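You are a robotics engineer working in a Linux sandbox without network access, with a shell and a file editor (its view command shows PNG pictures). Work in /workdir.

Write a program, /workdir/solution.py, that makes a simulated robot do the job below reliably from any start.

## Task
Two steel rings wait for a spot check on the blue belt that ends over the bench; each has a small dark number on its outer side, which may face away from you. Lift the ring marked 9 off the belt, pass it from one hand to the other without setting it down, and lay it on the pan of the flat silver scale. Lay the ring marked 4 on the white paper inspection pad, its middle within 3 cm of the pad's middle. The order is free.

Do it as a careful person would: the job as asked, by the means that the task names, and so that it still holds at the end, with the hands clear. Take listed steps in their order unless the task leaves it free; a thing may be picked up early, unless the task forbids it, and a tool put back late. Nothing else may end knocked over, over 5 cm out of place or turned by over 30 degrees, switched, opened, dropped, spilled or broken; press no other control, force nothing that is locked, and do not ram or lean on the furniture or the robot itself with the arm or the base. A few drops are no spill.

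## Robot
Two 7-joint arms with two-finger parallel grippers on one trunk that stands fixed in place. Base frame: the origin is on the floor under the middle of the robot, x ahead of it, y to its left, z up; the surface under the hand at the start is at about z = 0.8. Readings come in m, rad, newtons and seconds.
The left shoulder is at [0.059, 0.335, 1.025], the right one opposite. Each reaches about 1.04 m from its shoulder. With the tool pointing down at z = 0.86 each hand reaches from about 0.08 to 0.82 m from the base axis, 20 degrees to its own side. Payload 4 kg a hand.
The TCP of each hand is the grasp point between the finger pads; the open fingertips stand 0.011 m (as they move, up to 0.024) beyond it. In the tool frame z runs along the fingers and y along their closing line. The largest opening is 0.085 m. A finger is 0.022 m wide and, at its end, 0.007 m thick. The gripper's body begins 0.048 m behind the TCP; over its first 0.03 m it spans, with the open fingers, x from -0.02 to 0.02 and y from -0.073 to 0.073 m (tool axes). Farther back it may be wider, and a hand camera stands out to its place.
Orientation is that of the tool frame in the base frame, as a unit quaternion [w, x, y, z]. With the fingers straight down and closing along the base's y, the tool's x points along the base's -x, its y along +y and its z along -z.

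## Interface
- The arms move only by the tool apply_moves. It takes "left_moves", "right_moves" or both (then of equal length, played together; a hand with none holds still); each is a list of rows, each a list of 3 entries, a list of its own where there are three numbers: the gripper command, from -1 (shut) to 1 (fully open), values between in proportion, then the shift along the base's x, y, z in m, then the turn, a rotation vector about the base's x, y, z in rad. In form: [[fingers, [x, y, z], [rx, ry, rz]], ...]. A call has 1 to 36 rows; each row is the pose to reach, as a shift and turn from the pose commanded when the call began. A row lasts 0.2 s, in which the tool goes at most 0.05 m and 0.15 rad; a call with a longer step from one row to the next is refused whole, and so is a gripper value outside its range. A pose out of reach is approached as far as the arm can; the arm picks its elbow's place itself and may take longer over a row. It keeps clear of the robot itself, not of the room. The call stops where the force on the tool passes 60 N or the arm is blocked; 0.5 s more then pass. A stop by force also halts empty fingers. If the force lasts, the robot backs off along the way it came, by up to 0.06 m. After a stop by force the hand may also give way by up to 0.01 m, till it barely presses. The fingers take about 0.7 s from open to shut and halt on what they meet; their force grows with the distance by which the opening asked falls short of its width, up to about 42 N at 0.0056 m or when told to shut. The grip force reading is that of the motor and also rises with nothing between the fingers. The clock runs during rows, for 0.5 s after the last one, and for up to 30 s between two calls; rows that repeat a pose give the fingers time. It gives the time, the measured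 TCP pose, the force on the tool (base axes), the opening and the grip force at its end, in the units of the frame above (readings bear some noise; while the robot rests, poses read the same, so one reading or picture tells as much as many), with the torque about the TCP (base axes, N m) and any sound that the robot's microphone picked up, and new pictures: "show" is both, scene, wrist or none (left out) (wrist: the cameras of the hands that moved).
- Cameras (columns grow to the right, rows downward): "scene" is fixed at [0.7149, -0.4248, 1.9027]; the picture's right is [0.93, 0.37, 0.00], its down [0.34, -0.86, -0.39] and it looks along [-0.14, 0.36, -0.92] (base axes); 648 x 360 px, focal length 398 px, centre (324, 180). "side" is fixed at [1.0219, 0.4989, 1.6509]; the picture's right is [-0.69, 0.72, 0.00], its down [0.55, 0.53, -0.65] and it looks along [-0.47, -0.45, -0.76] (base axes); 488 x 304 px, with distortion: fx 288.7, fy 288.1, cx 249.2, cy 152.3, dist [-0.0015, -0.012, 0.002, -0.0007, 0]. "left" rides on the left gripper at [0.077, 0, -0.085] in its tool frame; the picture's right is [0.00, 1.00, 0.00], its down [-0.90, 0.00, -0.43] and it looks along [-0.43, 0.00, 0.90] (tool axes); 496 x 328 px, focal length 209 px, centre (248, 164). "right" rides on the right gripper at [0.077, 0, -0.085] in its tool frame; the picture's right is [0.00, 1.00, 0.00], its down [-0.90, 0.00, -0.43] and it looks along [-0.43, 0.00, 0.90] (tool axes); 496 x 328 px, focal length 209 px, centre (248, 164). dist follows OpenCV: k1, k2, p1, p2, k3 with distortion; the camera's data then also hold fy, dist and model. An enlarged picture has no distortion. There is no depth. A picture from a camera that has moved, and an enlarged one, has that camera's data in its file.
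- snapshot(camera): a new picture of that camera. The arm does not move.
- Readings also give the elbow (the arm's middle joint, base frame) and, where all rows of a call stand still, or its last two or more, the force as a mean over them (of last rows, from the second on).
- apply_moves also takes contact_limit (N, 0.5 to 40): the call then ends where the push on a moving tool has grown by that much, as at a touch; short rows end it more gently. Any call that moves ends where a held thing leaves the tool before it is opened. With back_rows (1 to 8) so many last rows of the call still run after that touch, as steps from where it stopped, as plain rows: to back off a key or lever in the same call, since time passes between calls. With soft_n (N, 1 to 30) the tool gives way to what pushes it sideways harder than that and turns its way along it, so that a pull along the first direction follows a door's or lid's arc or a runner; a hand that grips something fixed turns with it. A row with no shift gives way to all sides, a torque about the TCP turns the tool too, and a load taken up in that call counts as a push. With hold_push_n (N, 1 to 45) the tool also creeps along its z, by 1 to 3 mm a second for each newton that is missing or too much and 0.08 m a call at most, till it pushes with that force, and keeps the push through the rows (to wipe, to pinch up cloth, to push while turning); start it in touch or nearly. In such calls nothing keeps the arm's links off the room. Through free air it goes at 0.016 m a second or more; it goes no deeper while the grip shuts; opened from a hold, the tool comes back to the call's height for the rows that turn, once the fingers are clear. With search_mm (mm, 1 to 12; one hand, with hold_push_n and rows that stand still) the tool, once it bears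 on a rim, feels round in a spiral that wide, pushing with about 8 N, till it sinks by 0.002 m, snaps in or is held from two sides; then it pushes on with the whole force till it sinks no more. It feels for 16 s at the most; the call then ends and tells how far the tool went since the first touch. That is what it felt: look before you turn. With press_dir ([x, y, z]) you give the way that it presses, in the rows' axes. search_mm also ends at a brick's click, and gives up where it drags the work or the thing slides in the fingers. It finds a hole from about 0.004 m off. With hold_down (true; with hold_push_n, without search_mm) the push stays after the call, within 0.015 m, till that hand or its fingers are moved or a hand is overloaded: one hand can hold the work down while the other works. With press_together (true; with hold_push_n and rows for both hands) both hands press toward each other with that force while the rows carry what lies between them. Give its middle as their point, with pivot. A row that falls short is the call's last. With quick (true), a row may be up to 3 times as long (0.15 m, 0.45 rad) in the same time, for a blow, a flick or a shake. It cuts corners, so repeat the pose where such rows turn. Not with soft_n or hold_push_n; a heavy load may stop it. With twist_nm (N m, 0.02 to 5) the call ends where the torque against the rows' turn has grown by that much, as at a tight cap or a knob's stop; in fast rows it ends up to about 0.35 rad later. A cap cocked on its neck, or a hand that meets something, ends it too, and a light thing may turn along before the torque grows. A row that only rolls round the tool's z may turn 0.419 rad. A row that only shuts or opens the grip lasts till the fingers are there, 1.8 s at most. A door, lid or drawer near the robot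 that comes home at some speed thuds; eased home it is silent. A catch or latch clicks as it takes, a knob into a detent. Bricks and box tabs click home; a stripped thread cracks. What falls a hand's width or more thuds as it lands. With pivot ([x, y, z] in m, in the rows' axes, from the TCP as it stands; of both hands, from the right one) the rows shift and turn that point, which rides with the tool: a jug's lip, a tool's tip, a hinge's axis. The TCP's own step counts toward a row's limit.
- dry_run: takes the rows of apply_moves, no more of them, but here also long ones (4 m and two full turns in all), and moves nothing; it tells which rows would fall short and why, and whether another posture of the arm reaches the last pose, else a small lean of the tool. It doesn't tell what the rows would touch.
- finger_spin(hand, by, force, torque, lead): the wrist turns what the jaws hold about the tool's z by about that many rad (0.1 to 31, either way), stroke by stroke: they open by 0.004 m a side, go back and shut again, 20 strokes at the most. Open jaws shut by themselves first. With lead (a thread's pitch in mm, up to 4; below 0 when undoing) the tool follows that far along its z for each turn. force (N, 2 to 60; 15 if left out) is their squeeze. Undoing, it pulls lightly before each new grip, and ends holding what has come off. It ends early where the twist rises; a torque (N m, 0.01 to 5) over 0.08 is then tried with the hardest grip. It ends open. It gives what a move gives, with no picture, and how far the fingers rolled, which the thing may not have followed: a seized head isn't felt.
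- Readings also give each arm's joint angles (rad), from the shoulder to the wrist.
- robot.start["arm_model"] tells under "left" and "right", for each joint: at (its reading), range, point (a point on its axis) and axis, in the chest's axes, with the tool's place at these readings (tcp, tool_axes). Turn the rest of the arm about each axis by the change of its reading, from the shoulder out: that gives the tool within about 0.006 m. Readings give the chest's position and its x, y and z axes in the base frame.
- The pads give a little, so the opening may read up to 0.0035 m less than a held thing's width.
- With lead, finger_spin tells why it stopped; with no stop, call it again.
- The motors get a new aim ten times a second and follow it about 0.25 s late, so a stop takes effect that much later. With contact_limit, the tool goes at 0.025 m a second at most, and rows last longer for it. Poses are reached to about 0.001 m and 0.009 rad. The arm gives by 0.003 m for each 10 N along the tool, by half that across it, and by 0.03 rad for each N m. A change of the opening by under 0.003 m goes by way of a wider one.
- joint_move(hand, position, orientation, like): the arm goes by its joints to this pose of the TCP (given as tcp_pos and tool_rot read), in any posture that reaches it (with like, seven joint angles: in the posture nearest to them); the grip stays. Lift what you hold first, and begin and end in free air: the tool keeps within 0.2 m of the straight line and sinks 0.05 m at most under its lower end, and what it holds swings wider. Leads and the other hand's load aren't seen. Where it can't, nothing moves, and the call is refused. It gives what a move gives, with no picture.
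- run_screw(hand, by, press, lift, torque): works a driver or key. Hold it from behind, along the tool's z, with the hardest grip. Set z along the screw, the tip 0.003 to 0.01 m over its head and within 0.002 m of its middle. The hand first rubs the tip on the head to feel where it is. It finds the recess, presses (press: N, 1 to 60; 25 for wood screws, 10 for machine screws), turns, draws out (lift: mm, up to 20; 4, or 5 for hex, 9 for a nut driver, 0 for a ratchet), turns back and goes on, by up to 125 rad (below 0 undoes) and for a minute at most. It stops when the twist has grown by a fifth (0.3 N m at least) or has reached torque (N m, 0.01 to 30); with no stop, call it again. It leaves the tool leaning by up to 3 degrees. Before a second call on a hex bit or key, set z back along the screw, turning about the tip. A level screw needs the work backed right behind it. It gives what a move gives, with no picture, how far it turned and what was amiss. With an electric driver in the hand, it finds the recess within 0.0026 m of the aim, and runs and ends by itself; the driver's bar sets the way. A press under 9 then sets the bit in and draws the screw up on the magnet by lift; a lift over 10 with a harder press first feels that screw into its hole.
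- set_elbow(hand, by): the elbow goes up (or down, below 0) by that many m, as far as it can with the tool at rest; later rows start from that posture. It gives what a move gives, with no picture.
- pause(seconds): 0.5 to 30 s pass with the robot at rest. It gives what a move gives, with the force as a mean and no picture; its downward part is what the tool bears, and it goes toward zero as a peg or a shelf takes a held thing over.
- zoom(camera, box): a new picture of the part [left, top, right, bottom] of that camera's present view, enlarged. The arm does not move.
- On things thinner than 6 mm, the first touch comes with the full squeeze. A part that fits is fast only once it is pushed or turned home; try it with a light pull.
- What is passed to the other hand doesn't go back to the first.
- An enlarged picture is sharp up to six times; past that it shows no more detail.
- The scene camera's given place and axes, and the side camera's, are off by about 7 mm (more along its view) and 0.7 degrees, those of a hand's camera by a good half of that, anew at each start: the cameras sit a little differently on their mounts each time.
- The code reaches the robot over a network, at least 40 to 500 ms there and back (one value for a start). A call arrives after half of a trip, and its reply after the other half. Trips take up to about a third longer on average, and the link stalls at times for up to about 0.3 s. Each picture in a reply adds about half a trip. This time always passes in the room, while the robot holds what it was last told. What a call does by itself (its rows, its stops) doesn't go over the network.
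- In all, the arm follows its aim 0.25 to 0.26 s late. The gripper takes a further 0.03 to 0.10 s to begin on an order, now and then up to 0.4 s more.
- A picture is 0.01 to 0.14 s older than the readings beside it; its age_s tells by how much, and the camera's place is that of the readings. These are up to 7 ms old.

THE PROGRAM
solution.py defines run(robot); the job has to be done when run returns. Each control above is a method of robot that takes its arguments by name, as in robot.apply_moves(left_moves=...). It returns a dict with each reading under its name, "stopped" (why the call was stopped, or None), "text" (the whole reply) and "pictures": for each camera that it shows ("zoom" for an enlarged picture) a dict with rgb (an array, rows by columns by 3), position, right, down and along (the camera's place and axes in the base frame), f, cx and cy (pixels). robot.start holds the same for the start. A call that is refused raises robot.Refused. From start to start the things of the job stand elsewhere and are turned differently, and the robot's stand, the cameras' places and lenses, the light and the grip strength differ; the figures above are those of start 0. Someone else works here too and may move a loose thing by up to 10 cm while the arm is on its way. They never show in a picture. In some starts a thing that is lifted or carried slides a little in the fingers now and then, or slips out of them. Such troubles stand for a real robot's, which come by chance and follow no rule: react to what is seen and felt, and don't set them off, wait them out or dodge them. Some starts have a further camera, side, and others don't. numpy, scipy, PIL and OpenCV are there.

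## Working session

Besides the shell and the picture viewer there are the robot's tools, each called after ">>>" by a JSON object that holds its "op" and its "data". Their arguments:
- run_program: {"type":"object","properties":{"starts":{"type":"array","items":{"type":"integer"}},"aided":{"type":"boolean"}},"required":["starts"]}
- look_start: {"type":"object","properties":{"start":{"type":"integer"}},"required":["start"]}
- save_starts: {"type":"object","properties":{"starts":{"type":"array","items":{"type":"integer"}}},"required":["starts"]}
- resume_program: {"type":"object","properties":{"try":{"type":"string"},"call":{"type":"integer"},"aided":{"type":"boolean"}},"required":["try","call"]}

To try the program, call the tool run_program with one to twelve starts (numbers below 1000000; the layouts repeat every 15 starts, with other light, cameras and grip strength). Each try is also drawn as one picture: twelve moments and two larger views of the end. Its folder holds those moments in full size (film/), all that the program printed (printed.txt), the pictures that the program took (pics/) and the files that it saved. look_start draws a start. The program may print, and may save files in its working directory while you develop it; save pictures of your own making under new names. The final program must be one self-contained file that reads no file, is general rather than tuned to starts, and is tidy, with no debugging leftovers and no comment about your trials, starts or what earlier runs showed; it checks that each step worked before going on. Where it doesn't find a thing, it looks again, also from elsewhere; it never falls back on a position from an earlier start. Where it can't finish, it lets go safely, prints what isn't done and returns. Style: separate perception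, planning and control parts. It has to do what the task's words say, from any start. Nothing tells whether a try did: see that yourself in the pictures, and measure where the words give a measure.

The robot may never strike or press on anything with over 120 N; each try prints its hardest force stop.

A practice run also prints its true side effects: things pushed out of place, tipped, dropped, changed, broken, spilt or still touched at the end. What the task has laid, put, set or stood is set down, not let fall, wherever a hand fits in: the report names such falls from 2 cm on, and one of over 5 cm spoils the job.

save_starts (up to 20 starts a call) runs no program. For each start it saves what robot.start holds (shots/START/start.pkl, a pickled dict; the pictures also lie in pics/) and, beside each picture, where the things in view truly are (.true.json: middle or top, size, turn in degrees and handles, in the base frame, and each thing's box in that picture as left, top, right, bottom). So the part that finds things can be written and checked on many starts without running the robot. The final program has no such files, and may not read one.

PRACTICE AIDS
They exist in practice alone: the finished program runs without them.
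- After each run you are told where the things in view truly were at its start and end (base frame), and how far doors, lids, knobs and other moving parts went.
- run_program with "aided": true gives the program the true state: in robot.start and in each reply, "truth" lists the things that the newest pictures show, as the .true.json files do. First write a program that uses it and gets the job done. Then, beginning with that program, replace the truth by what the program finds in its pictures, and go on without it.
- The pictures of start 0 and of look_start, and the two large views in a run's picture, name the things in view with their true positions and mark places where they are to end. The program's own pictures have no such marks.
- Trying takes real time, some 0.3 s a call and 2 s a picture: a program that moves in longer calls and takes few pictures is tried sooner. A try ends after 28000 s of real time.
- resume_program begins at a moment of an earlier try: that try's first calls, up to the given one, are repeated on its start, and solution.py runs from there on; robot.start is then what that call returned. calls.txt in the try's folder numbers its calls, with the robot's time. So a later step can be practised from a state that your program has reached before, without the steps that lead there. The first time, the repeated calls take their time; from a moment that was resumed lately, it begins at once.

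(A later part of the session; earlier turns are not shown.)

View /workdir/runs/017_start44/film.png

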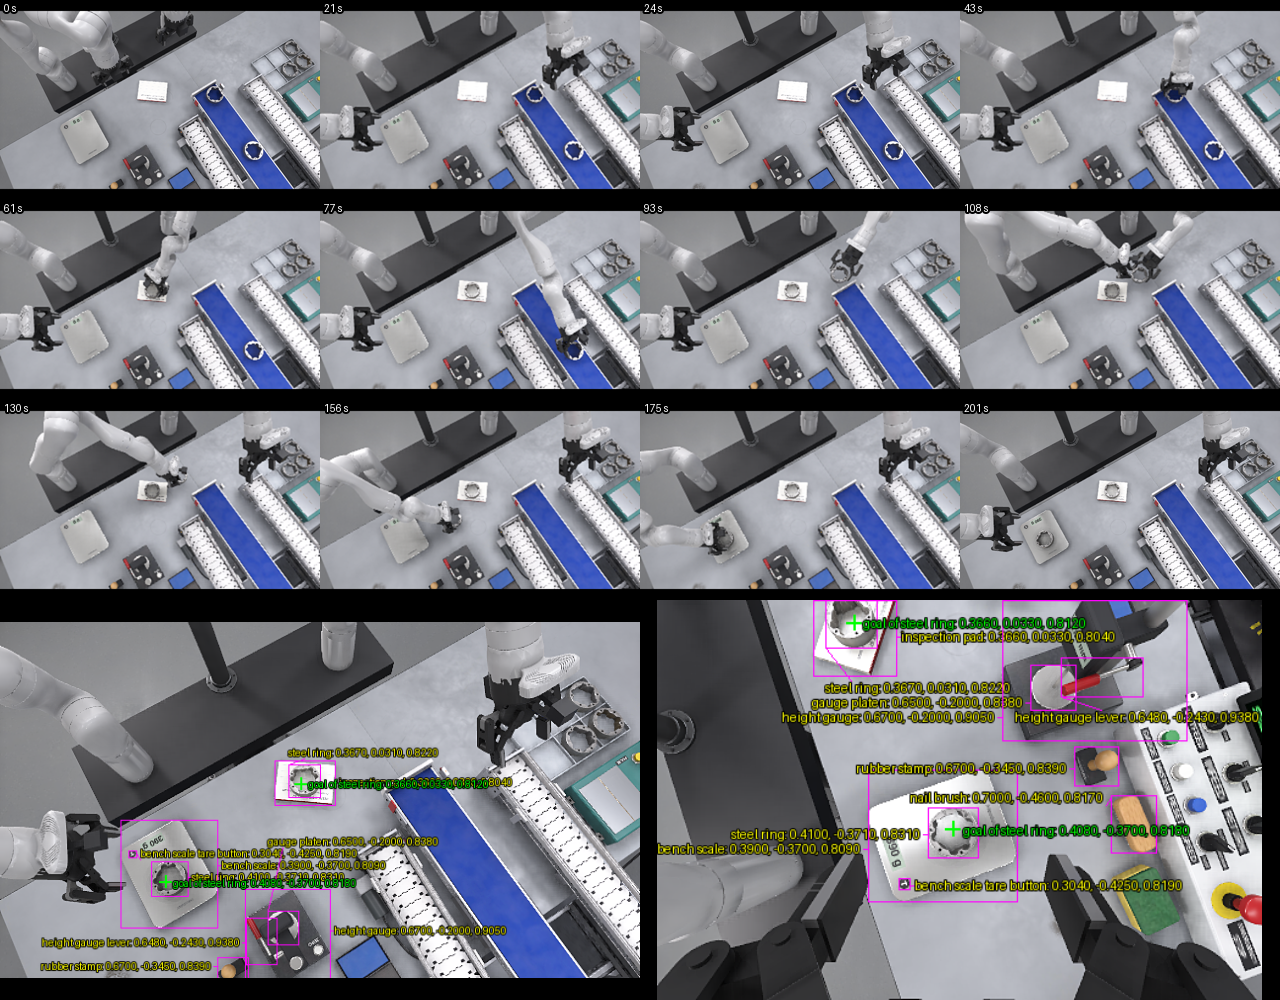

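```bash
cd /workdir && cat build.sh && wc -l src/*.py && cat src/0_head.py src/1_view.py src/2_ring.py
```

```text
#!/bin/sh
cd /workdir
if [ "$1" = final ]; then cat src/[0-9]*.py > solution.py; else cat src/[0-9]*.py dev/trace.py > solution.py; fi
python3 -m py_compile solution.py
  116 src/0_head.py
   61 src/1_view.py
  145 src/2_ring.py
   61 src/3_digits.py
  100 src/4_things.py
  385 src/5_plan.py
  645 src/6_control.py
 1513 total
"""Spot check of two numbered steel rings.

The left hand reads the numbers and takes the rings off the belt across their outer diameter.
It lays ring 4 on the inspection pad and holds ring 9 out to the right hand, which pinches its
wall and lays it on the scale. Lengths are in metres, headings and tilts in degrees.
"""
import functools
import itertools
from contextlib import suppress
from dataclasses import dataclass, replace

import cv2
import numpy as np
from scipy import ndimage
from scipy.optimize import least_squares
from scipy.spatial import cKDTree
from scipy.spatial.transform import Rotation

UP = np.array([0.0, 0.0, 1.0])

RING_RADIUS = 0.040
RING_HEIGHT = 0.026
BENCH_Z = 0.80
BELT_Z = BENCH_Z + 0.08
BELT_WIDTH = 0.12
FULL_OPENING = 0.085
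WALL_OPENING = 0.032
PINCH_WIDTH = 0.014
FINGER_HALF_WIDTH = 0.011
HOVER = 0.032
PASSING_HEIGHT = 0.045


class Failure(Exception):
    """A step that could not be brought to its end."""


class Refusal(Failure):
    """A move that the robot would not begin."""


@dataclass(frozen=True)
class Pose:
    """A place and the axes there (columns of R)."""
    p: np.ndarray
    R: np.ndarray

    def shifted(self, shift):
        return Pose(self.p + shift, self.R)

    def raised(self, height):
        return self.shifted(height * UP)

    def backed(self, distance):
        return self.shifted(-distance * self.R[:, 2])

    def outward(self, points):
        """Points given in this frame, in the frame that it is given in."""
        return self.p + np.asarray(points) @ self.R.T

    def inward(self, points):
        return (np.asarray(points) - self.p) @ self.R

    def times(self, other):
        return Pose(self.outward(other.p), self.R @ other.R)

    def inverse(self):
        return Pose(-self.p @ self.R, self.R.T)

    def way_to(self, other):
        """Shift and rotation vector that lead to the other pose."""
        return other.p - self.p, Rotation.from_matrix(other.R @ self.R.T).as_rotvec()


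def turn(vector):
    return Rotation.from_rotvec(vector).as_matrix()


def bearing(degrees):
    """Level unit vectors that point the given way."""
    angle = np.radians(degrees)
    return np.stack([np.cos(angle), np.sin(angle), np.zeros_like(angle)], -1)


def heading_of(vector):
    return float(np.degrees(np.arctan2(vector[1], vector[0])))


def yawed(degrees):
    return turn(np.radians(degrees) * UP)


def level_frame(place, heading=0.0):
    return Pose(np.asarray(place, float), yawed(heading))


def leaning_frame(place, axis):
    """The frame with this z axis that is turned least from the base's."""
    return Pose(place, Rotation.align_vectors([axis], [UP])[0].as_matrix())


def lean_of(pose):
    return float(np.degrees(np.arccos(min(1.0, pose.R[2, 2]))))


def tool_axes(heading, tilt):
    """Fingers tilted from straight down toward the heading, closing level, camera on top."""
    return yawed(heading) @ turn([0.0, -np.radians(tilt), 0.0]) @ np.diag([1.0, -1.0, -1.0])


def tool_heading(tool):
    return heading_of(np.cross(UP, tool.R[:, 1]))


def level_distance(a, b):
    return float(np.linalg.norm((np.asarray(a) - b)[:2]))


# ---------------------------------------------------------------- perception

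@dataclass(frozen=True)
class View:
    """A picture with the pinhole camera that took it."""
    rgb: np.ndarray
    pose: Pose
    focal: float
    centre: np.ndarray
    hidden: np.ndarray = None

    @classmethod
    def of(cls, picture):
        axes = Rotation.from_matrix(np.column_stack([picture[k] for k in ("right", "down", "along")])).as_matrix()
        return cls(np.asarray(picture["rgb"], np.float32), Pose(np.array(picture["position"]), axes),
                   float(picture["f"]), np.array([picture["cx"], picture["cy"]], float))

    @property
    def size(self):
        return np.array(self.rgb.shape[1::-1])

    def pixels(self, points):
        local = self.pose.inward(points)
        return self.centre + self.focal * local[..., :2] / np.maximum(local[..., 2:], 1e-4)

    def shows(self, points):
        pixels = self.pixels(points)
        inside = np.all((pixels > 1) & (pixels < self.size - 1), -1)
        if self.hidden is None:
            return inside
        columns, rows = np.moveaxis(np.clip(pixels, 0, self.size - 1).astype(int), -1, 0)
        return inside & (self.hidden[rows, columns] == 0)

    def without(self, points):
        """This view with the parts left out that a body of these points hides."""
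        hidden = np.zeros(self.rgb.shape[:2], np.uint8)
        points = points[self.pose.inward(points)[:, 2] > 0.03]
        for pixel, depth in zip(self.pixels(points), self.pose.inward(points)[:, 2]):
            cv2.circle(hidden, (int(pixel[0]), int(pixel[1])), int(0.0036 * self.focal / depth) + 1, 1, -1)
        return replace(self, hidden=hidden)

    def colours(self, points, spacing=0.0):
        """Colours at a two-dimensional array of points that lie that far apart."""
        blur = 0.4 * spacing * self.focal / np.linalg.norm(points.mean((0, 1)) - self.pose.p)
        image = cv2.GaussianBlur(self.rgb, (0, 0), blur) if blur > 0.5 else self.rgb
        where = np.clip(self.pixels(points) - 0.5, -1, self.size).astype(np.float32)
        return cv2.remap(image, where, None, cv2.INTER_LINEAR, borderMode=cv2.BORDER_REPLICATE)

    def on_plane(self, points, plane):
        """Where the lines of sight through the points meet the x-y plane of a pose."""
        eye, rays = plane.inward(self.pose.p), (points - self.pose.p) @ plane.R
        return (eye - rays * eye[2] / rays[..., 2:])[..., :2]


def plane_grid(frame, reach, spacing):
    """Points on a frame's x-y plane, rows along y and columns along x, within reach of its origin."""
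    x, y = (spacing * np.arange(-round(half / spacing), round(half / spacing) + 1)
            for half in np.broadcast_to(reach, 2))
    return frame.outward(np.stack([*np.meshgrid(x, y), np.zeros((len(y), len(x)))], -1))


def log_grey(rgb):
    return np.log(rgb.mean(-1) + 12.0).astype(np.float32)


def edge_field(image, blur, weak):
    """Gradients as complex numbers: of length near 1 at any clear edge, shorter below the weak slope."""
    smooth = cv2.GaussianBlur(image, (0, 0), blur)
    slope = (cv2.Sobel(smooth, cv2.CV_32F, 1, 0) + 1j * cv2.Sobel(smooth, cv2.CV_32F, 0, 1)) / 8
    return slope / np.hypot(np.abs(slope), weak)


def correlate(field, kernel):
    """For each pixel, the sum of the dot products of a complex kernel with the field around it."""
    return sum(cv2.filter2D(part(field).astype(np.float32), -1, part(kernel).astype(np.float32),
                            borderType=cv2.BORDER_CONSTANT) for part in (np.real, np.imag))


def circle_response(field, radius, width, order):
    """How well the field points away from each pixel at that radius (order 2: for squared fields)."""
    span = np.arange(-int(radius + 2 * width) - 1, int(radius + 2 * width) + 2)
    offsets = span[None, :] + 1j * span[:, None]
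    weight = np.exp(-0.5 * ((np.abs(offsets) - radius) / width) ** 2)
    return correlate(field, weight / weight.sum() * np.exp(1j * order * np.angle(offsets)))


def peaks(scores, apart, count):
    """Rows and columns of the highest local maxima."""
    rows, columns = np.nonzero(scores == ndimage.maximum_filter(scores, apart))
    return [(rows[k], columns[k]) for k in np.argsort(-scores[rows, columns])[:count]]


def fingertip_edges():
    """Pairs of points just inside and just outside the dark pads of the open fingers (tool frame)."""
    gap, side, tip, step = FULL_OPENING / 2, FINGER_HALF_WIDTH, 0.011, 0.0004
    edges = [((-0.005, gap, tip), (0.007, gap, tip), (0, 0, 3 * step)),
             ((-side, gap, -0.018), (-side, gap, 0.004), (-3 * step, 0, 0)),
             ((side, gap + 0.0014, -0.025), (side, gap + 0.0014, 0.009), (0, step, 0)),
             ((side, gap + 0.0075, -0.025), (side, gap + 0.0075, -0.006), (0, -step, 0))]
    pairs = np.vstack([np.linspace(a, b, 16)[:, None] + np.outer([-1, 1], out) for a, b, out in edges])
    return np.vstack([pairs, pairs * [1, -1, 1]])


def camera_offset(view, tool):
    """The shift of a hand camera, in its axes, that lays the open fingers on their picture, and its score."""
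    pairs = tool.outward(fingertip_edges()).reshape(-1, 3)
    best = np.zeros(3)
    for reach, spacing, blur in ((0.014, 0.001, 1.5), (0.0015, 0.00025, 0.7)):
        shifts = best + np.array(list(itertools.product(np.arange(-reach, reach + 1e-6, spacing), repeat=3)))
        where = (view.pixels(pairs - (shifts @ view.pose.R.T)[:, None]) - 0.5).astype(np.float32)
        grey = cv2.remap(cv2.GaussianBlur(log_grey(view.rgb), (0, 0), blur), where, None, cv2.INTER_LINEAR,
                         borderMode=cv2.BORDER_REPLICATE)
        scores = np.tanh((grey[:, 1::2] - grey[:, ::2]) / 0.6).mean(1)
        best = shifts[scores.argmax()]
    return best, float(scores.max())


HOLES = 0.034 * bearing(np.arange(60.0, 360.0, 60.0))
HOLE_RADIUS = 0.00225


def circle_places(view, plane, reach, count=4):
    """Places on a plane, within reach of its origin, that a ring's outline may surround, with their scores."""
    spacing, margin = 0.001, 45
    points = plane_grid(plane, np.add(reach, margin * spacing), spacing)
    field = edge_field(log_grey(view.colours(points, spacing)), 0.7, 0.03) * view.shows(points)
    inner = np.s_[margin:-margin, margin:-margin]
    scores = circle_response(field ** 2, (RING_RADIUS - 0.001) / spacing, 1.5, 2)[inner]
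    return [(points[inner][peak], scores[peak]) for peak in peaks(scores, 15, count) if scores[peak] > 0.12]


def find_holes(view, face, slack):
    """The holes seen near those of a ring's upper face at any turn: as on that face, and where they are seen."""
    spacing = 0.0004
    points = plane_grid(face, RING_RADIUS + 0.006, spacing)
    field = edge_field(log_grey(view.colours(points, spacing)), 0.9, 0.06) * view.shows(points)
    radius, half = HOLE_RADIUS / spacing, int(slack / spacing)
    scores = 0.6 * circle_response(field, radius, 0.8, 1) + 0.4 * circle_response(field ** 2, radius, 0.8, 2)

    def cells(holes):
        return tuple(np.round(holes[:, k] / spacing).astype(int) + len(scores) // 2 for k in (1, 0))

    spread = cv2.GaussianBlur(ndimage.maximum_filter(scores, int(1.6 * half)), (0, 0), 3) ** 2
    holes = max((HOLES @ yawed(angle).T for angle in range(0, 360, 2)), key=lambda h: spread[cells(h)].sum())
    found, seen = [], []
    for hole, row, column in zip(holes, *cells(holes)):
        window = np.s_[row - half:row + half + 1, column - half:column + half + 1]
        if scores[window].max() > 0.45:
            weight = np.maximum(scores[window] - 0.8 * scores[window].max(), 0)
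            found.append(hole[:2])
            seen.append(np.tensordot(weight, points[window], 2) / weight.sum())
    return np.array(found), np.array(seen)


def fit_face(view, guess, doubts, least_holes):
    """The pose of a ring's upper face from its holes, or None.

    The doubts say how far the guess may be off along its x, y and z, and in its lean toward x and y.
    """
    face = guess
    for slack in (0.004, 0.0025, 0.002):
        holes, seen = find_holes(view, face, slack)
        if len(holes) < 3:
            return None

        def moved(change, start=face):
            return Pose(start.p + change[:3], turn(change[3:]) @ start.R)

        def misfit(change):
            pose = moved(change)
            return np.r_[(view.on_plane(seen, pose) - holes).ravel() / 0.0002,
                         np.r_[guess.inward(pose.p), (pose.R[:, 2] @ guess.R)[:2]] / doubts]

        face = moved(least_squares(misfit, np.zeros(6), loss="soft_l1", x_scale=[0.001] * 3 + [0.03] * 3).x)
    errors = np.linalg.norm(view.on_plane(seen, face) - holes, axis=1)
    return face if np.sum(errors < 0.0006) >= least_holes else None


def ring_under(face):
    return leaning_frame(face.backed(RING_HEIGHT / 2).p, face.R[:, 2])


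def fit_ring(view, guess, reach):
    """The pose of the middle of a ring that lies within reach of the guess, or None."""
    top = guess.backed(-RING_HEIGHT / 2)
    for place, _ in circle_places(view, top, reach, 3):
        face = fit_face(view, Pose(place, top.R), (1, 1, 0.01, 0.05, 0.05), 4)
        if face is not None:
            return ring_under(face)
    return None


def fit_held_ring(view, guess):
    """The pose of a ring that may have slid or turned between fingers that close along the guess's y; or None."""
    faces = []
    for roll, drop in itertools.product((0.0, -0.3, 0.3), np.arange(-0.006, 0.022, 0.003)):
        top = Pose(guess.p - drop * UP, turn(roll * guess.R[:, 1]) @ guess.R).backed(-RING_HEIGHT / 2)
        faces += [(score, roll, Pose(place, top.R)) for place, score in circle_places(view, top, (0.012, 0.002), 1)]
    faces.sort(key=lambda face: 0.15 * abs(face[1]) - face[0])
    for (least_holes, roll_doubt), (_, _, face) in itertools.product(((4, 0.15), (3, 0.04)), faces[:4]):
        face = fit_face(view, face, (0.004, 0.002, 0.005, roll_doubt, 0.03), least_holes)
        if face is not None:
            return ring_under(face)
    return next((ring_under(face) for score, roll, face in faces if roll == 0 and score > 0.25), None)
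```

```bash
cd /workdir && cat src/3_digits.py src/4_things.py
```

```text
# Pen strokes of upright digits of height 1, as (right, down), in two handwritings each.
DIGITS = [
    (4, [[(0.04, 0), (-0.24, 0.67), (0.23, 0.65)], [(0.09, 0.28), (0.08, 1)]]),
    (4, [[(0.1, 1), (0.1, 0), (-0.28, 0.66), (0.25, 0.66)]]),
    (9, [[(0.1, 0.42), (-0.09, 0.44), (-0.18, 0.33), (-0.21, 0.18), (-0.11, 0.06), (-0.02, 0.01), (0.14, 0.08),
          (0.19, 0.16), (0.12, 0.46), (0.08, 0.58), (-0.06, 0.78), (-0.23, 1)]]),
    (9, [[(0.2, 0.36), (0, 0.48), (-0.16, 0.42), (-0.22, 0.24), (-0.14, 0.06), (0, 0), (0.14, 0.05),
          (0.21, 0.2), (0.18, 0.7), (0.08, 1)]]),
]
WALL_SPACING = 0.0004


@functools.cache
def digit_templates():
    templates, fine = [], 4
    for (digit, strokes), height, slant, width in itertools.product(
            DIGITS, (0.013, 0.015, 0.017, 0.019), (-0.15, 0.0, 0.15, 0.3, 0.45, 0.6), (1.0, 1.25)):
        canvas = np.zeros((56 * fine, 46 * fine), np.uint8)
        for stroke in strokes:
            right, down = (np.array(stroke) - (0, 0.5)).T
            points = np.column_stack([width * right - slant * down, down]) * height / WALL_SPACING + (23, 28)
            cv2.polylines(canvas, [np.round(points * fine).astype(np.int32)], False, 255, 3 * fine)
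        template = cv2.resize(canvas, (46, 56), interpolation=cv2.INTER_AREA).astype(np.float32)
        templates.append((digit, cv2.GaussianBlur(template, (0, 0), 1.0)))
    return templates


def wall_ink(view, ring):
    """How much darker than its surroundings the ring's outer wall is, unrolled as far as it faces the camera."""
    eye = ring.inward(view.pose.p)
    half = np.degrees(np.arccos(min(1.0, RING_RADIUS / np.hypot(*eye[:2])))) - 15
    if half < 25:
        return None
    angles = heading_of(eye) + np.arange(-half, half, np.degrees(WALL_SPACING / RING_RADIUS))
    heights = RING_HEIGHT / 2 - np.arange(0.002, RING_HEIGHT - 0.002, WALL_SPACING)
    points = ring.outward(RING_RADIUS * bearing(angles) + heights[:, None, None] * UP)
    grey = cv2.GaussianBlur(log_grey(view.colours(points)), (0, 0), 0.9)
    ground = cv2.morphologyEx(grey, cv2.MORPH_CLOSE, cv2.getStructuringElement(cv2.MORPH_ELLIPSE, (11, 11)))
    return np.clip(ground - grey - 0.02, 0, 0.35) * view.shows(points)


def read_digit(view, ring):
    """How well a 4 and a 9 match the likeliest mark on the ring's wall, as {digit: correlation}."""
    ink = wall_ink(view, ring)
    if ink is None:
        return {4: 0.0, 9: 0.0}
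    ink = np.pad(ink, ((7, 7), (10, 10))).astype(np.float32)
    grain = np.random.default_rng(0).normal(0, 0.006, ink.shape).astype(np.float32)
    along = {4: 0.0, 9: 0.0}
    for digit, template in digit_templates():
        along[digit] = np.maximum(along[digit], cv2.matchTemplate(ink + grain, template, cv2.TM_CCOEFF_NORMED).max(0))
    best = np.maximum(along[4], along[9]).argmax()
    return {digit: float(scores[max(0, best - 12):best + 13].max()) for digit, scores in along.items()}


def digit_evidence(scores):
    """Above zero for a 9 and below for a 4; a clear reading weighs 1 or more, a bare wall nothing."""
    quality = np.clip((max(scores.values()) - 0.6) / 0.2, 0, 1)
    return float(quality * np.clip((scores[9] - scores[4]) / 0.15, -1.5, 1.5))


def find_belt(view):
    """The frame in the middle of the nearest blue belt's end, x pointing up the belt; or None."""
    spacing = 0.003
    points = plane_grid(level_frame([0.7, 0.0, BELT_Z]), (0.45, 0.75), spacing)
    red, green, blue = np.moveaxis(view.colours(points, spacing), -1, 0)
    mask = ((blue - (red + green) / 2 > 0.35 * blue + 8) & view.shows(points)).astype(np.uint8)
    mask = cv2.morphologyEx(mask, cv2.MORPH_CLOSE, np.ones((1, int(2.2 * RING_RADIUS / spacing) | 1)))
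    count, labels = cv2.connectedComponents(cv2.morphologyEx(mask, cv2.MORPH_OPEN, np.ones((5, 5))))
    belts = []
    for patch in (points[labels == k] for k in range(1, count)):
        corners = cv2.boxPoints(cv2.minAreaRect(patch[:, :2].astype(np.float32)))
        side = max(np.diff(corners, axis=0), key=np.linalg.norm)
        frame = level_frame([0, 0, BELT_Z], heading_of(side * np.sign(side[0])))
        low, high = np.percentile(frame.inward(patch), [0.2, 99.8], axis=0)
        if high[0] - low[0] > 0.25 and abs(high[1] - low[1] - BELT_WIDTH) < 0.025:
            belts.append(Pose(frame.outward([low[0], (low[1] + high[1]) / 2, 0]), frame.R))
    return min(belts, key=lambda belt: belt.p[0], default=None)


@dataclass(frozen=True)
class Slab:
    """A flat, oblong thing on the bench on which a ring is to lie."""
    name: str
    length: float
    width: float
    height: float
    corner: float
    white: bool

    def outline(self, spacing):
        """Points along its straight edges and the inward normals there, as complex numbers."""
        points, normals = [], []
        for normal, out, along in ((1, self.length, self.width), (1j, self.width, self.length)):
            edge = normal * (out / 2 + 1j * np.arange(self.corner - along / 2, along / 2 - self.corner, spacing))
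            points += [edge, -edge]
            normals += [np.full(len(edge), -normal), np.full(len(edge), normal)]
        return np.concatenate(points), np.concatenate(normals)


PAD = Slab("inspection pad", 0.148, 0.105, 0.009, 0.004, white=True)
SCALE = Slab("scale", 0.22, 0.17, 0.018, 0.02, white=False)
PAN_OFFSET = 0.018
DISPLAY_OFFSET = 0.086


def match_outline(view, slab, near, reach, headings, spacing):
    """The pose of the slab's top that fits best, the share of its outline that is in view, and that fits."""
    margin = int(np.hypot(slab.length, slab.width) / 2 / spacing) + 2
    points = plane_grid(level_frame([*near[:2], BENCH_Z + slab.height]), np.add(reach, margin * spacing), spacing)
    shown = view.shows(points).astype(np.float32)
    order = 1 if slab.white else 2
    field = edge_field(log_grey(view.colours(points, spacing)), 1.0, 0.012) ** order * shown
    outline, normals = slab.outline(spacing)
    inner, best = np.s_[margin:-margin, margin:-margin], (-1.0,)
    for heading in headings:
        spin = np.exp(1j * np.radians(heading))
        cells = np.round(outline * spin / spacing)
        kernel = np.zeros((2 * margin + 1,) * 2, complex)
        kernel[cells.imag.astype(int) + margin, cells.real.astype(int) + margin] = (normals * spin) ** order
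        kernel /= np.abs(kernel).sum()
        fitting, in_view = correlate(field, kernel)[inner], correlate(shown, np.abs(kernel))[inner]
        scores = fitting - 0.4 * in_view
        peak = np.unravel_index(scores.argmax(), scores.shape)
        if scores[peak] > best[0]:
            best = scores[peak], level_frame(points[inner][peak], heading), float(in_view[peak]), float(fitting[peak])
    return best[1:]


def display_greenness(view, top):
    """How much greener than its surroundings the scale is where its display lies if it stands like this."""
    def greenness(offset):
        points = plane_grid(top.shifted(-offset * top.R[:, 0]), (0.008, 0.026), 0.002)
        red, green, blue = np.log(view.colours(points)[view.shows(points)] + 12).T
        return np.median(green - (red + blue) / 2) if len(red) > 20 else np.nan
    return np.nan_to_num(greenness(DISPLAY_OFFSET) - greenness(DISPLAY_OFFSET - 0.026))


def find_slab(view, slab, near, reach):
    """The pose of the slab's top within reach of a place, or None.

    Where the scale's display is seen, x points away from it; else x stays closest to that of the place.
    """
    top, _, _ = match_outline(view, slab, near.p, reach, range(0, 180, 4), 0.003)
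    headings = heading_of(top.R[:, 0]) + np.arange(-4, 5)
    top, in_view, fitting = match_outline(view, slab, top.p, 0.009, headings, 0.0015)
    if slab.white:
        return top if fitting > max(0.42, 0.82 * in_view) else None
    ways = [top, Pose(top.p, top.R @ yawed(180))]
    greenest = max(ways, key=lambda way: display_greenness(view, way))
    if fitting > max(0.45, 0.6 * in_view) and display_greenness(view, greenest) > 0.03:
        return greenest
    return max(ways, key=lambda way: way.R[:, 0] @ near.R[:, 0]) if fitting > max(0.48, 0.85 * in_view) else None


def slab_has_left(view, slab, top):
    """Whether the part of the slab's outline that should be in view is missing."""
    _, in_view, fitting = match_outline(view, slab, top.p, 0.006, heading_of(top.R[:, 0]) + np.arange(-3, 4), 0.0015)
    return in_view > 0.08 and fitting < 0.7 * in_view
```

```bash
cd /workdir && cat src/5_plan.py
```

```text
# ---------------------------------------------------------------- planning

def steps_between(start, poses, stride, swing):
    """Poses that lead through the given ones in steps of at most that length and angle."""
    steps = []
    for goal in poses:
        shift, rotation = start.way_to(goal)
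        count = int(max(1, np.ceil(np.linalg.norm(shift) / stride), np.ceil(np.linalg.norm(rotation) / swing)))
        steps += [Pose(start.p + shift * k / count, turn(rotation * k / count) @ start.R)
                  for k in range(1, count + 1)]
        start = goal
    return steps


class ArmModel:
    """Kinematics of one arm, to foresee joint limits and a sinking elbow."""
    NEUTRAL = np.array([0.0, 0.6, 0.0, 1.6, 0.0, 0.5, 0.0])
    LIMIT_MARGIN = 0.15
    MOST_ROLL = 2.0
    MOST_LEAN_BACK = 0.1
    LIFTING_REACH = 0.89

    def __init__(self, start, side):
        model = start["arm_model"][side]
        chest = Pose(np.array(start["chest position"]), np.array(start["chest axes"]).T)
        self.reference = np.array(model["at"])
        self.low, self.high = np.array(model["range"]).T
        self.points = chest.outward(model["point"])
        self.axes = np.array(model["axis"]) @ chest.R.T
        self.tool = chest.times(Pose(np.array(model["tcp"]), np.array(model["tool_axes"]).T))

    def _forward(self, joints):
        """The tool's pose, and a point and the direction of each joint's axis."""
        turns = Rotation.from_rotvec(self.axes * (joints - self.reference)[:, None]).as_matrix()
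        link, points, axes = Pose(np.zeros(3), np.eye(3)), [], []
        for point, axis, rotation in zip(self.points, self.axes, turns):
            points.append(link.outward(point))
            axes.append(link.R @ axis)
            link = link.times(Pose(point - rotation @ point, rotation))
        return link.times(self.tool), np.array(points), np.array(axes)

    def _step(self, joints, goal, easing):
        """One least-squares step toward the goal; easing raises the elbow and centres the joints."""
        tool, points, axes = self._forward(joints)
        shift, rotation = tool.way_to(goal)
        error = np.r_[shift, 0.3 * rotation]
        jacobian = np.vstack([np.cross(axes, tool.p - points).T, 0.3 * axes.T])
        inverse = jacobian.T @ np.linalg.inv(jacobian @ jacobian.T + 1e-4 * np.eye(6))
        wish = -0.3 * ((2 * joints - self.low - self.high) / (self.high - self.low)) ** 7
        wish[:3] += 1.5 * np.cross(axes[:3], points[3] - points[:3])[:, 2]
        change = inverse @ error + easing * (wish - inverse @ (jacobian @ wish))
        return np.clip(joints + change / max(1.0, np.abs(change).max() / 0.3), self.low, self.high)

    def _sound(self, joints, goal):
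        tool, points, _ = self._forward(joints)
        shift, rotation = tool.way_to(goal)
        return (np.linalg.norm(shift) < 0.003 and np.linalg.norm(rotation) < 0.02
                and min((joints - self.low).min(), (self.high - joints).min()) > self.LIMIT_MARGIN
                and np.abs(joints[[0, 2]]).max() < self.MOST_ROLL and joints[1] > -self.MOST_LEAN_BACK
                and points[3, 2] > points[1, 2] + 0.02)

    def elbow_height(self, joints):
        return self._forward(joints)[1][3, 2]

    def overreach(self, place):
        """How far a place lies beyond the distance at which the arm still lifts a ring."""
        return max(0.0, level_distance(place, self.points[0]) - self.LIFTING_REACH)

    def within_reach(self, goal):
        wrist = goal.backed(np.linalg.norm(self.tool.p - self.points[5])).p
        return 0.265 < np.linalg.norm(wrist - self.points[1]) < 0.735

    def posture(self, goal):
        """Joint angles for the pose with the elbow up, or None."""
        joints = self.NEUTRAL
        for easing in [0.4] * 40 + [0.0] * 6:
            joints = self._step(joints, goal, easing)
        return joints if self._sound(joints, goal) else None

    def follow(self, joints, poses):
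        """Joint angles after straight moves through the poses, or None where they do not get there."""
        joints = np.array(joints)
        for goal in steps_between(self._forward(joints)[0], poses, 0.03, 0.12):
            for easing in (0.0, 0.0, 0.0):
                joints = self._step(joints, goal, easing)
            if not self._sound(joints, goal):
                return None
        return joints


def tip_reach(opening):
    """How far the fingertips stand beyond the TCP."""
    return 0.024 - 0.013 * (opening / FULL_OPENING) ** 2.2


def box_points(x, y, z, spacing=0.005):
    lines = [np.linspace(low, high, int((high - low) / spacing) + 2) for low, high in (x, y, z)]
    return np.stack(np.meshgrid(*lines), -1).reshape(-1, 3)


@functools.cache
def hand_points(opening):
    """Points that fill fingers, linkage, palm, wrist and cameras, in the tool's frame."""
    tip, inner = tip_reach(opening), opening / 2
    finger = [box_points((-0.011, 0.011), (inner, inner + 0.008), (tip - 0.02, tip)),
              box_points((-0.011, 0.011), (inner, inner + 0.013), (tip - 0.04, tip - 0.02))]
    for y, z in np.linspace((inner + 0.03, tip - 0.043), (0.072, -0.068 - 0.24 * opening), 10):
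        finger.append(box_points((-0.0175, 0.0175), (y - 0.02, y), (z - 0.002, z + 0.002)))
    finger = np.vstack(finger)
    wrist = [0.04 * bearing(np.arange(0.0, 360.0, 10.0)) - depth * UP for depth in np.arange(0.095, 0.3, 0.008)]
    return np.vstack([finger, finger * [1, -1, 1], *wrist,
                      box_points((-0.02, 0.02), (-0.02, 0.02), (-0.066, -0.048)),
                      box_points((-0.03, 0.03), (-0.042, 0.042), (-0.095, -0.066)),
                      box_points((-0.06, -0.03), (-0.021, 0.021), (-0.115, -0.076)),
                      box_points((0.066, 0.102), (-0.015, 0.015), (-0.114, -0.079)),
                      box_points((0.038, 0.076), (-0.046, 0.046), (-0.166, -0.14))])


RING_POINTS = np.vstack([radius * bearing(np.arange(0.0, 360.0, 6.0)) + height * UP for radius in (0.031, 0.039)
                         for height in np.linspace(-RING_HEIGHT / 2, RING_HEIGHT / 2, 6)])


# A grip is the tool's pose in the frame of a ring's middle, for a hand that heads along that frame's x.

def fingertip_drop(opening, tilt):
    """How far the lowest corner of the fingers is under the TCP."""
    return tip_reach(opening) * np.cos(np.radians(tilt)) + FINGER_HALF_WIDTH * np.sin(np.radians(tilt))


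def span_grip(tilt, gap=0.004):
    """The grip across the outer diameter, with the fingers that gap over the ring's underside."""
    height = gap + fingertip_drop(2 * RING_RADIUS, tilt) - RING_HEIGHT / 2
    return Pose(np.array([-0.005 * np.sin(np.radians(tilt)), 0.0, height]), tool_axes(0, tilt))


def wall_grip(tilt, side):
    """The grip that pinches the wall on the left (side 1) or the right (side -1) of the heading."""
    height = 0.005 + fingertip_drop(PINCH_WIDTH, tilt) - RING_HEIGHT / 2
    return Pose(np.array([-0.012 * np.sin(np.radians(tilt)), 0.033 * side, height]), tool_axes(0, tilt))


def opening_for(grip):
    """How far the fingers are open before and after this grip."""
    return WALL_OPENING if abs(grip.p[1]) > RING_RADIUS / 2 else FULL_OPENING


def centred(grip):
    return Pose(grip.p * [1, 0, 1], grip.R)


def grips_for(ring):
    """Grips for a lying ring, best first. A flat hand leaves room for the other one to take over."""
    spans = (53, 57) if ring.to_pass else (25, 35, 15, 45, 53, 57)
    return ([span_grip(tilt) for tilt in spans] + [wall_grip(tilt, side) for tilt in (28, 15) for side in (-1, 1)]
            + [span_grip(tilt, 0.011) for tilt in (*spans, 25, 5, 61, 65)])


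def grip_between(ring, tool):
    """The grip that a tool has on a ring."""
    grip = ring.inverse().times(tool)
    return level_frame(np.zeros(3), -tool_heading(grip)).times(grip)


def tool_for(ring, heading, grip):
    return Pose(ring.p, ring.R @ yawed(heading)).times(grip)


def approach(ring, heading, grip):
    """Tool poses for taking a lying ring: to look at it, to begin the descent, and to close the fingers."""
    over = ring.backed(-HOVER)
    return [tool_for(over, heading, centred(grip)), tool_for(over, heading, grip), tool_for(ring, heading, grip)]


def hand_with_ring(grip):
    """Points of a hand and the ring that it holds in this grip, in the tool's frame."""
    return np.vstack([hand_points(opening_for(grip)), grip.inward(RING_POINTS)])


def headings_near(heading, most, step=10):
    """Headings within that many degrees of one, the nearest first."""
    return [heading + sign * offset for offset in range(0, most + 1, step) for sign in (-1, 1)][1:]


@dataclass(eq=False)
class Ring:
    pose: Pose
    number: int = 0
    held: bool = False
    lost: bool = False
    passed: bool = False

    @property
    def slab(self):
        return SCALE if self.number == 9 else PAD

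    @property
    def to_pass(self):
        return self.number == 9 and not self.passed


class Cell:
    """Where things stand, and how high the bench is built up at each place."""
    # Range in x, range in y (both in the belt's frame) and height over the bench.
    FURNITURE = [((-0.01, 2.0), (-0.07, 0.07), 0.08),       # belt
                 ((-0.022, -0.006), (-0.072, 0.072), 0.096),  # end stop
                 ((0.014, 0.044), (0.066, 0.085), 0.105),   # light barrier
                 ((0.014, 0.044), (-0.078, -0.068), 0.105),
                 ((0.07, 2.0), (-0.25, -0.085), 0.095),     # chain conveyors, and what stands left of them
                 ((0.05, 2.0), (0.155, 1.0), 0.12),
                 ((0.06, 0.24), (-0.51, -0.37), 0.05),      # height gauge
                 ((0.1, 0.26), (-0.53, -0.36), 0.22),
                 ((0.1, 2.0), (-1.5, -0.36), 0.15)]         # control panel and small things
    HIGHEST = BENCH_Z + 0.22
    FRONT_EDGE = -0.29

    def __init__(self):
        self.belt = None
        self.tops = {}
        self.rings = []

    def support(self, points, spread=0.0):
        """Height of furniture and slabs, each widened by the spread, under the points."""
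        if self.belt is None:
            return np.full(len(points), self.HIGHEST)
        boxes = [(self.belt, *box) for box in self.FURNITURE]
        boxes += [(top, (-slab.length / 2, slab.length / 2), (-slab.width / 2, slab.width / 2), slab.height)
                  for slab, top in self.tops.items()]
        heights = np.zeros(len(points))
        for frame, (x0, x1), (y0, y1), height in boxes:
            x, y, _ = frame.inward(points).T
            inside = (x > x0 - spread) & (x < x1 + spread) & (y > y0 - spread) & (y < y1 + spread)
            heights = np.maximum(heights, height * inside)
        return BENCH_Z + heights

    def clearance(self, points, spread, but=None):
        """The least height of the points over anything, one ring excepted."""
        heights = self.support(points, spread)
        for ring in self.rings:
            if not ring.held and ring is not but:
                over = np.linalg.norm((points - ring.pose.p)[:, :2], axis=1) < RING_RADIUS + spread
                heights[over] = np.maximum(heights[over], ring.pose.outward(RING_POINTS)[:, 2].max())
        return float((points[:, 2] - heights).min())

    def lift_needed(self, tool, body):
        """By how much a body at this pose has to rise to pass safely over what is under it."""
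        return max(0.0, 0.022 - self.clearance(tool.outward(body), 0.018))

    def route(self, start, goals, body):
        """Poses from the start through the goals, arching over whatever stands between them."""
        route = []
        for goal in goals:
            steps = [start] + steps_between(start, [goal], 0.025, 0.1)
            lifts = [self.lift_needed(step, body) for step in steps]
            lifts = np.minimum(np.maximum.accumulate(lifts), np.maximum.accumulate(lifts[::-1])[::-1])
            route += [step.raised(lift) for step, lift in zip(steps, ndimage.maximum_filter1d(lifts, 3))] + [goal]
            start = goal
        return route

    def on_belt(self, place):
        x, y, z = self.belt.inward(place)
        return x > 0 and abs(y) < BELT_WIDTH / 2 + 0.01 and z > 0

    def over_open_bench(self, place):
        """Whether a ring that fell from there would land on flat ground, clear of the edge and the other ring."""
        return (self.belt.inward(place)[0] > self.FRONT_EDGE + 0.1
                and self.support(place + RING_POINTS[::6]).max() <= BENCH_Z + SCALE.height
                and all(ring.held or level_distance(place, ring.pose.p) > 2.4 * RING_RADIUS for ring in self.rings))

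    def way_round(self, start, goal):
        """Places to pass through so that a carried ring does not cross over the other one."""
        way = (goal - start) * [1, 1, 0]
        for lying in (ring.pose.p for ring in self.rings if not ring.held):
            share = (lying - start) @ way / max(way @ way, 1e-6)
            nearest = start + share * (goal - start)
            if 0 < share < 1 and level_distance(nearest, lying) < 2.4 * RING_RADIUS:
                aside = 2.8 * RING_RADIUS * np.cross(UP, way) / np.linalg.norm(way)
                sides = [np.r_[(lying + sign * aside)[:2], nearest[2]] for sign in (1, -1)]
                return sorted(filter(self.over_open_bench, sides), key=lambda side: level_distance(side, nearest))[:1]
        return []

    def seat(self, slab):
        """Where the middle of a ring belongs on the slab."""
        ahead = PAN_OFFSET if slab is SCALE else 0.0
        return level_frame(self.tops[slab].outward([ahead, 0.0, RING_HEIGHT / 2]))

    def free_seats(self):
        """Places for a ring's middle on the bare bench between the two arms."""
        places = [np.array([self.belt.p[0] + x, y, BENCH_Z + RING_HEIGHT / 2]) for x, y in itertools.product(
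            (-0.11, -0.14, -0.07, -0.18, -0.03), (0.08, 0.05, 0.11, 0.02, 0.14, -0.01, -0.04, 0.18))]
        return [level_frame(place) for place in places
                if self.over_open_bench(place) and self.clearance(place + RING_POINTS, 0.015) > -0.001]


def hands_apart(tool_a, opening_a, tool_b, opening_b):
    """The least distance between two hands."""
    tree = cKDTree(tool_a.outward(hand_points(opening_a)))
    return float(tree.query(tool_b.outward(hand_points(opening_b)), distance_upper_bound=0.03)[0].min())


def taking_grip(grip):
    """Heading, from the giving hand's, and grip for the hand that takes a ring over; None if there is no room."""
    side = 1 if grip.p[1] > RING_RADIUS / 2 else -1
    for room, heading, tilt in itertools.product((0.008, 0.005), (130, 140, 120, 150, 160, 180), (28, 35, 42)):
        tool = tool_for(level_frame(np.zeros(3)), heading, wall_grip(tilt, side))
        if all(hands_apart(giver, opening_for(grip), taker, opening) > room for giver, taker, opening in (
                (grip, tool, WALL_OPENING), (grip, tool, PINCH_WIDTH), (grip, tool.backed(0.02), WALL_OPENING),
                (grip, tool.backed(0.05), WALL_OPENING), (grip.backed(0.02), tool, PINCH_WIDTH))):
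            return heading, wall_grip(tilt, side)
    return None


# Each of the following yields, best first, pairs of a choice and the tool poses that it asks the arm to reach.
# A camera is a hand camera's view in the tool's frame, without what the hand and its load hide.

def pick_options(cell, ring, grip, headings, room):
    """Headings at which the open hand fits round a lying ring in this grip, with that much room at its sides."""
    for heading in headings:
        poses = approach(ring.pose, heading, grip)
        if cell.clearance(poses[-1].outward(hand_points(opening_for(grip))), room, but=ring) > 0.001:
            yield heading, poses


def laying_options(cell, seat, grip, headings, but=None):
    """Headings at which a ring in this grip can be laid at the seat."""
    body = hand_with_ring(grip)
    for room, heading in itertools.product((0.015, 0.004), headings):
        tool = tool_for(seat, heading, grip)
        if cell.clearance(tool.outward(body), room, but) > -0.002:
            yield heading, [tool.raised(HOVER), tool]


def belt_exits(cell, place, grip, heading):
    """Ways along the belt's middle and over its end, so that the held ring stays over flat ground."""
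    stations = [(0.14, 0.3)] * int(cell.belt.inward(place)[0] > 0.17) + [(-0.07, 1.0)]
    for last in (np.clip(heading, -70, 70), np.copysign(70, heading), -70):
        poses = [tool_for(level_frame(cell.belt.outward([x, 0, 0.05])), share * last, grip) for x, share in stations]
        yield poses, poses


def outlooks(cell, camera, grip, slab, heading):
    """Places for a held ring from which the camera sees most of the slab past it."""
    outline = slab.outline(0.01)[0]
    outline = cell.tops[slab].outward(np.column_stack([outline.real, outline.imag, np.zeros(len(outline))]))
    rated = []
    for height, back, azimuth in itertools.product((0.06, 0.1), (0.11, 0.14), headings_near(heading, 120, 20)):
        place = cell.seat(slab).raised(height).shifted(-back * bearing(azimuth))
        if cell.over_open_bench(place.p):
            in_view = camera.shows(tool_for(place, heading, grip).inward(outline)).mean()
            rated.append((min(in_view, 0.8) - 2 * height - back, place))
    for _, place in sorted(rated, key=lambda item: -item[0]):
        yield place, [tool_for(place, heading, grip)]


def passing_options(cell, grip, headings, taker):
    """Places and headings for holding a ring out such that the arm of this model can take it over."""
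    taking = taking_grip(grip)
    for heading, seat in itertools.product(headings, cell.free_seats() if taking else []):
        place = seat.raised(PASSING_HEIGHT)
        tool = tool_for(place, heading, grip)
        if (cell.clearance(tool.outward(hand_with_ring(grip)), 0.02) > 0.01
                and taker.within_reach(tool_for(place, heading + taking[0], taking[1]))):
            yield (place, heading), [tool]


def overhead_views(cell, camera, place, height, headings):
    """Poses of the empty hand in which its camera looks at a place from that height."""
    for heading, tilt in itertools.product(headings, (30, 45, 15)):
        axes = tool_axes(heading, tilt)
        sight = axes @ camera.pose.R[:, 2]
        tool = Pose(place + sight * height / sight[2] - axes @ camera.pose.p, axes)
        if cell.clearance(tool.outward(hand_points(FULL_OPENING)), 0.02) > 0.025:
            yield tool, [tool]


def side_views(cell, camera, place, azimuth):
    """Poses of the empty hand in which its camera sees a whole ring from that side."""
    for (out, up), heading, tilt in itertools.product(((0.21, 0.22), (0.15, 0.19), (0.11, 0.19)),
                                                      (0, -25, 25, -50, 50, -75), (45, 35, 55, 20, 5)):
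        axes = tool_axes(heading, tilt)
        tool = Pose(place + out * bearing(azimuth) + up * UP - axes @ camera.pose.p, axes)
        if (camera.shows(tool.inward(place + 1.15 * RING_POINTS[::7])).all()
                and cell.clearance(tool.outward(hand_points(FULL_OPENING)), 0.03) > 0.04):
            yield tool, [tool]
```

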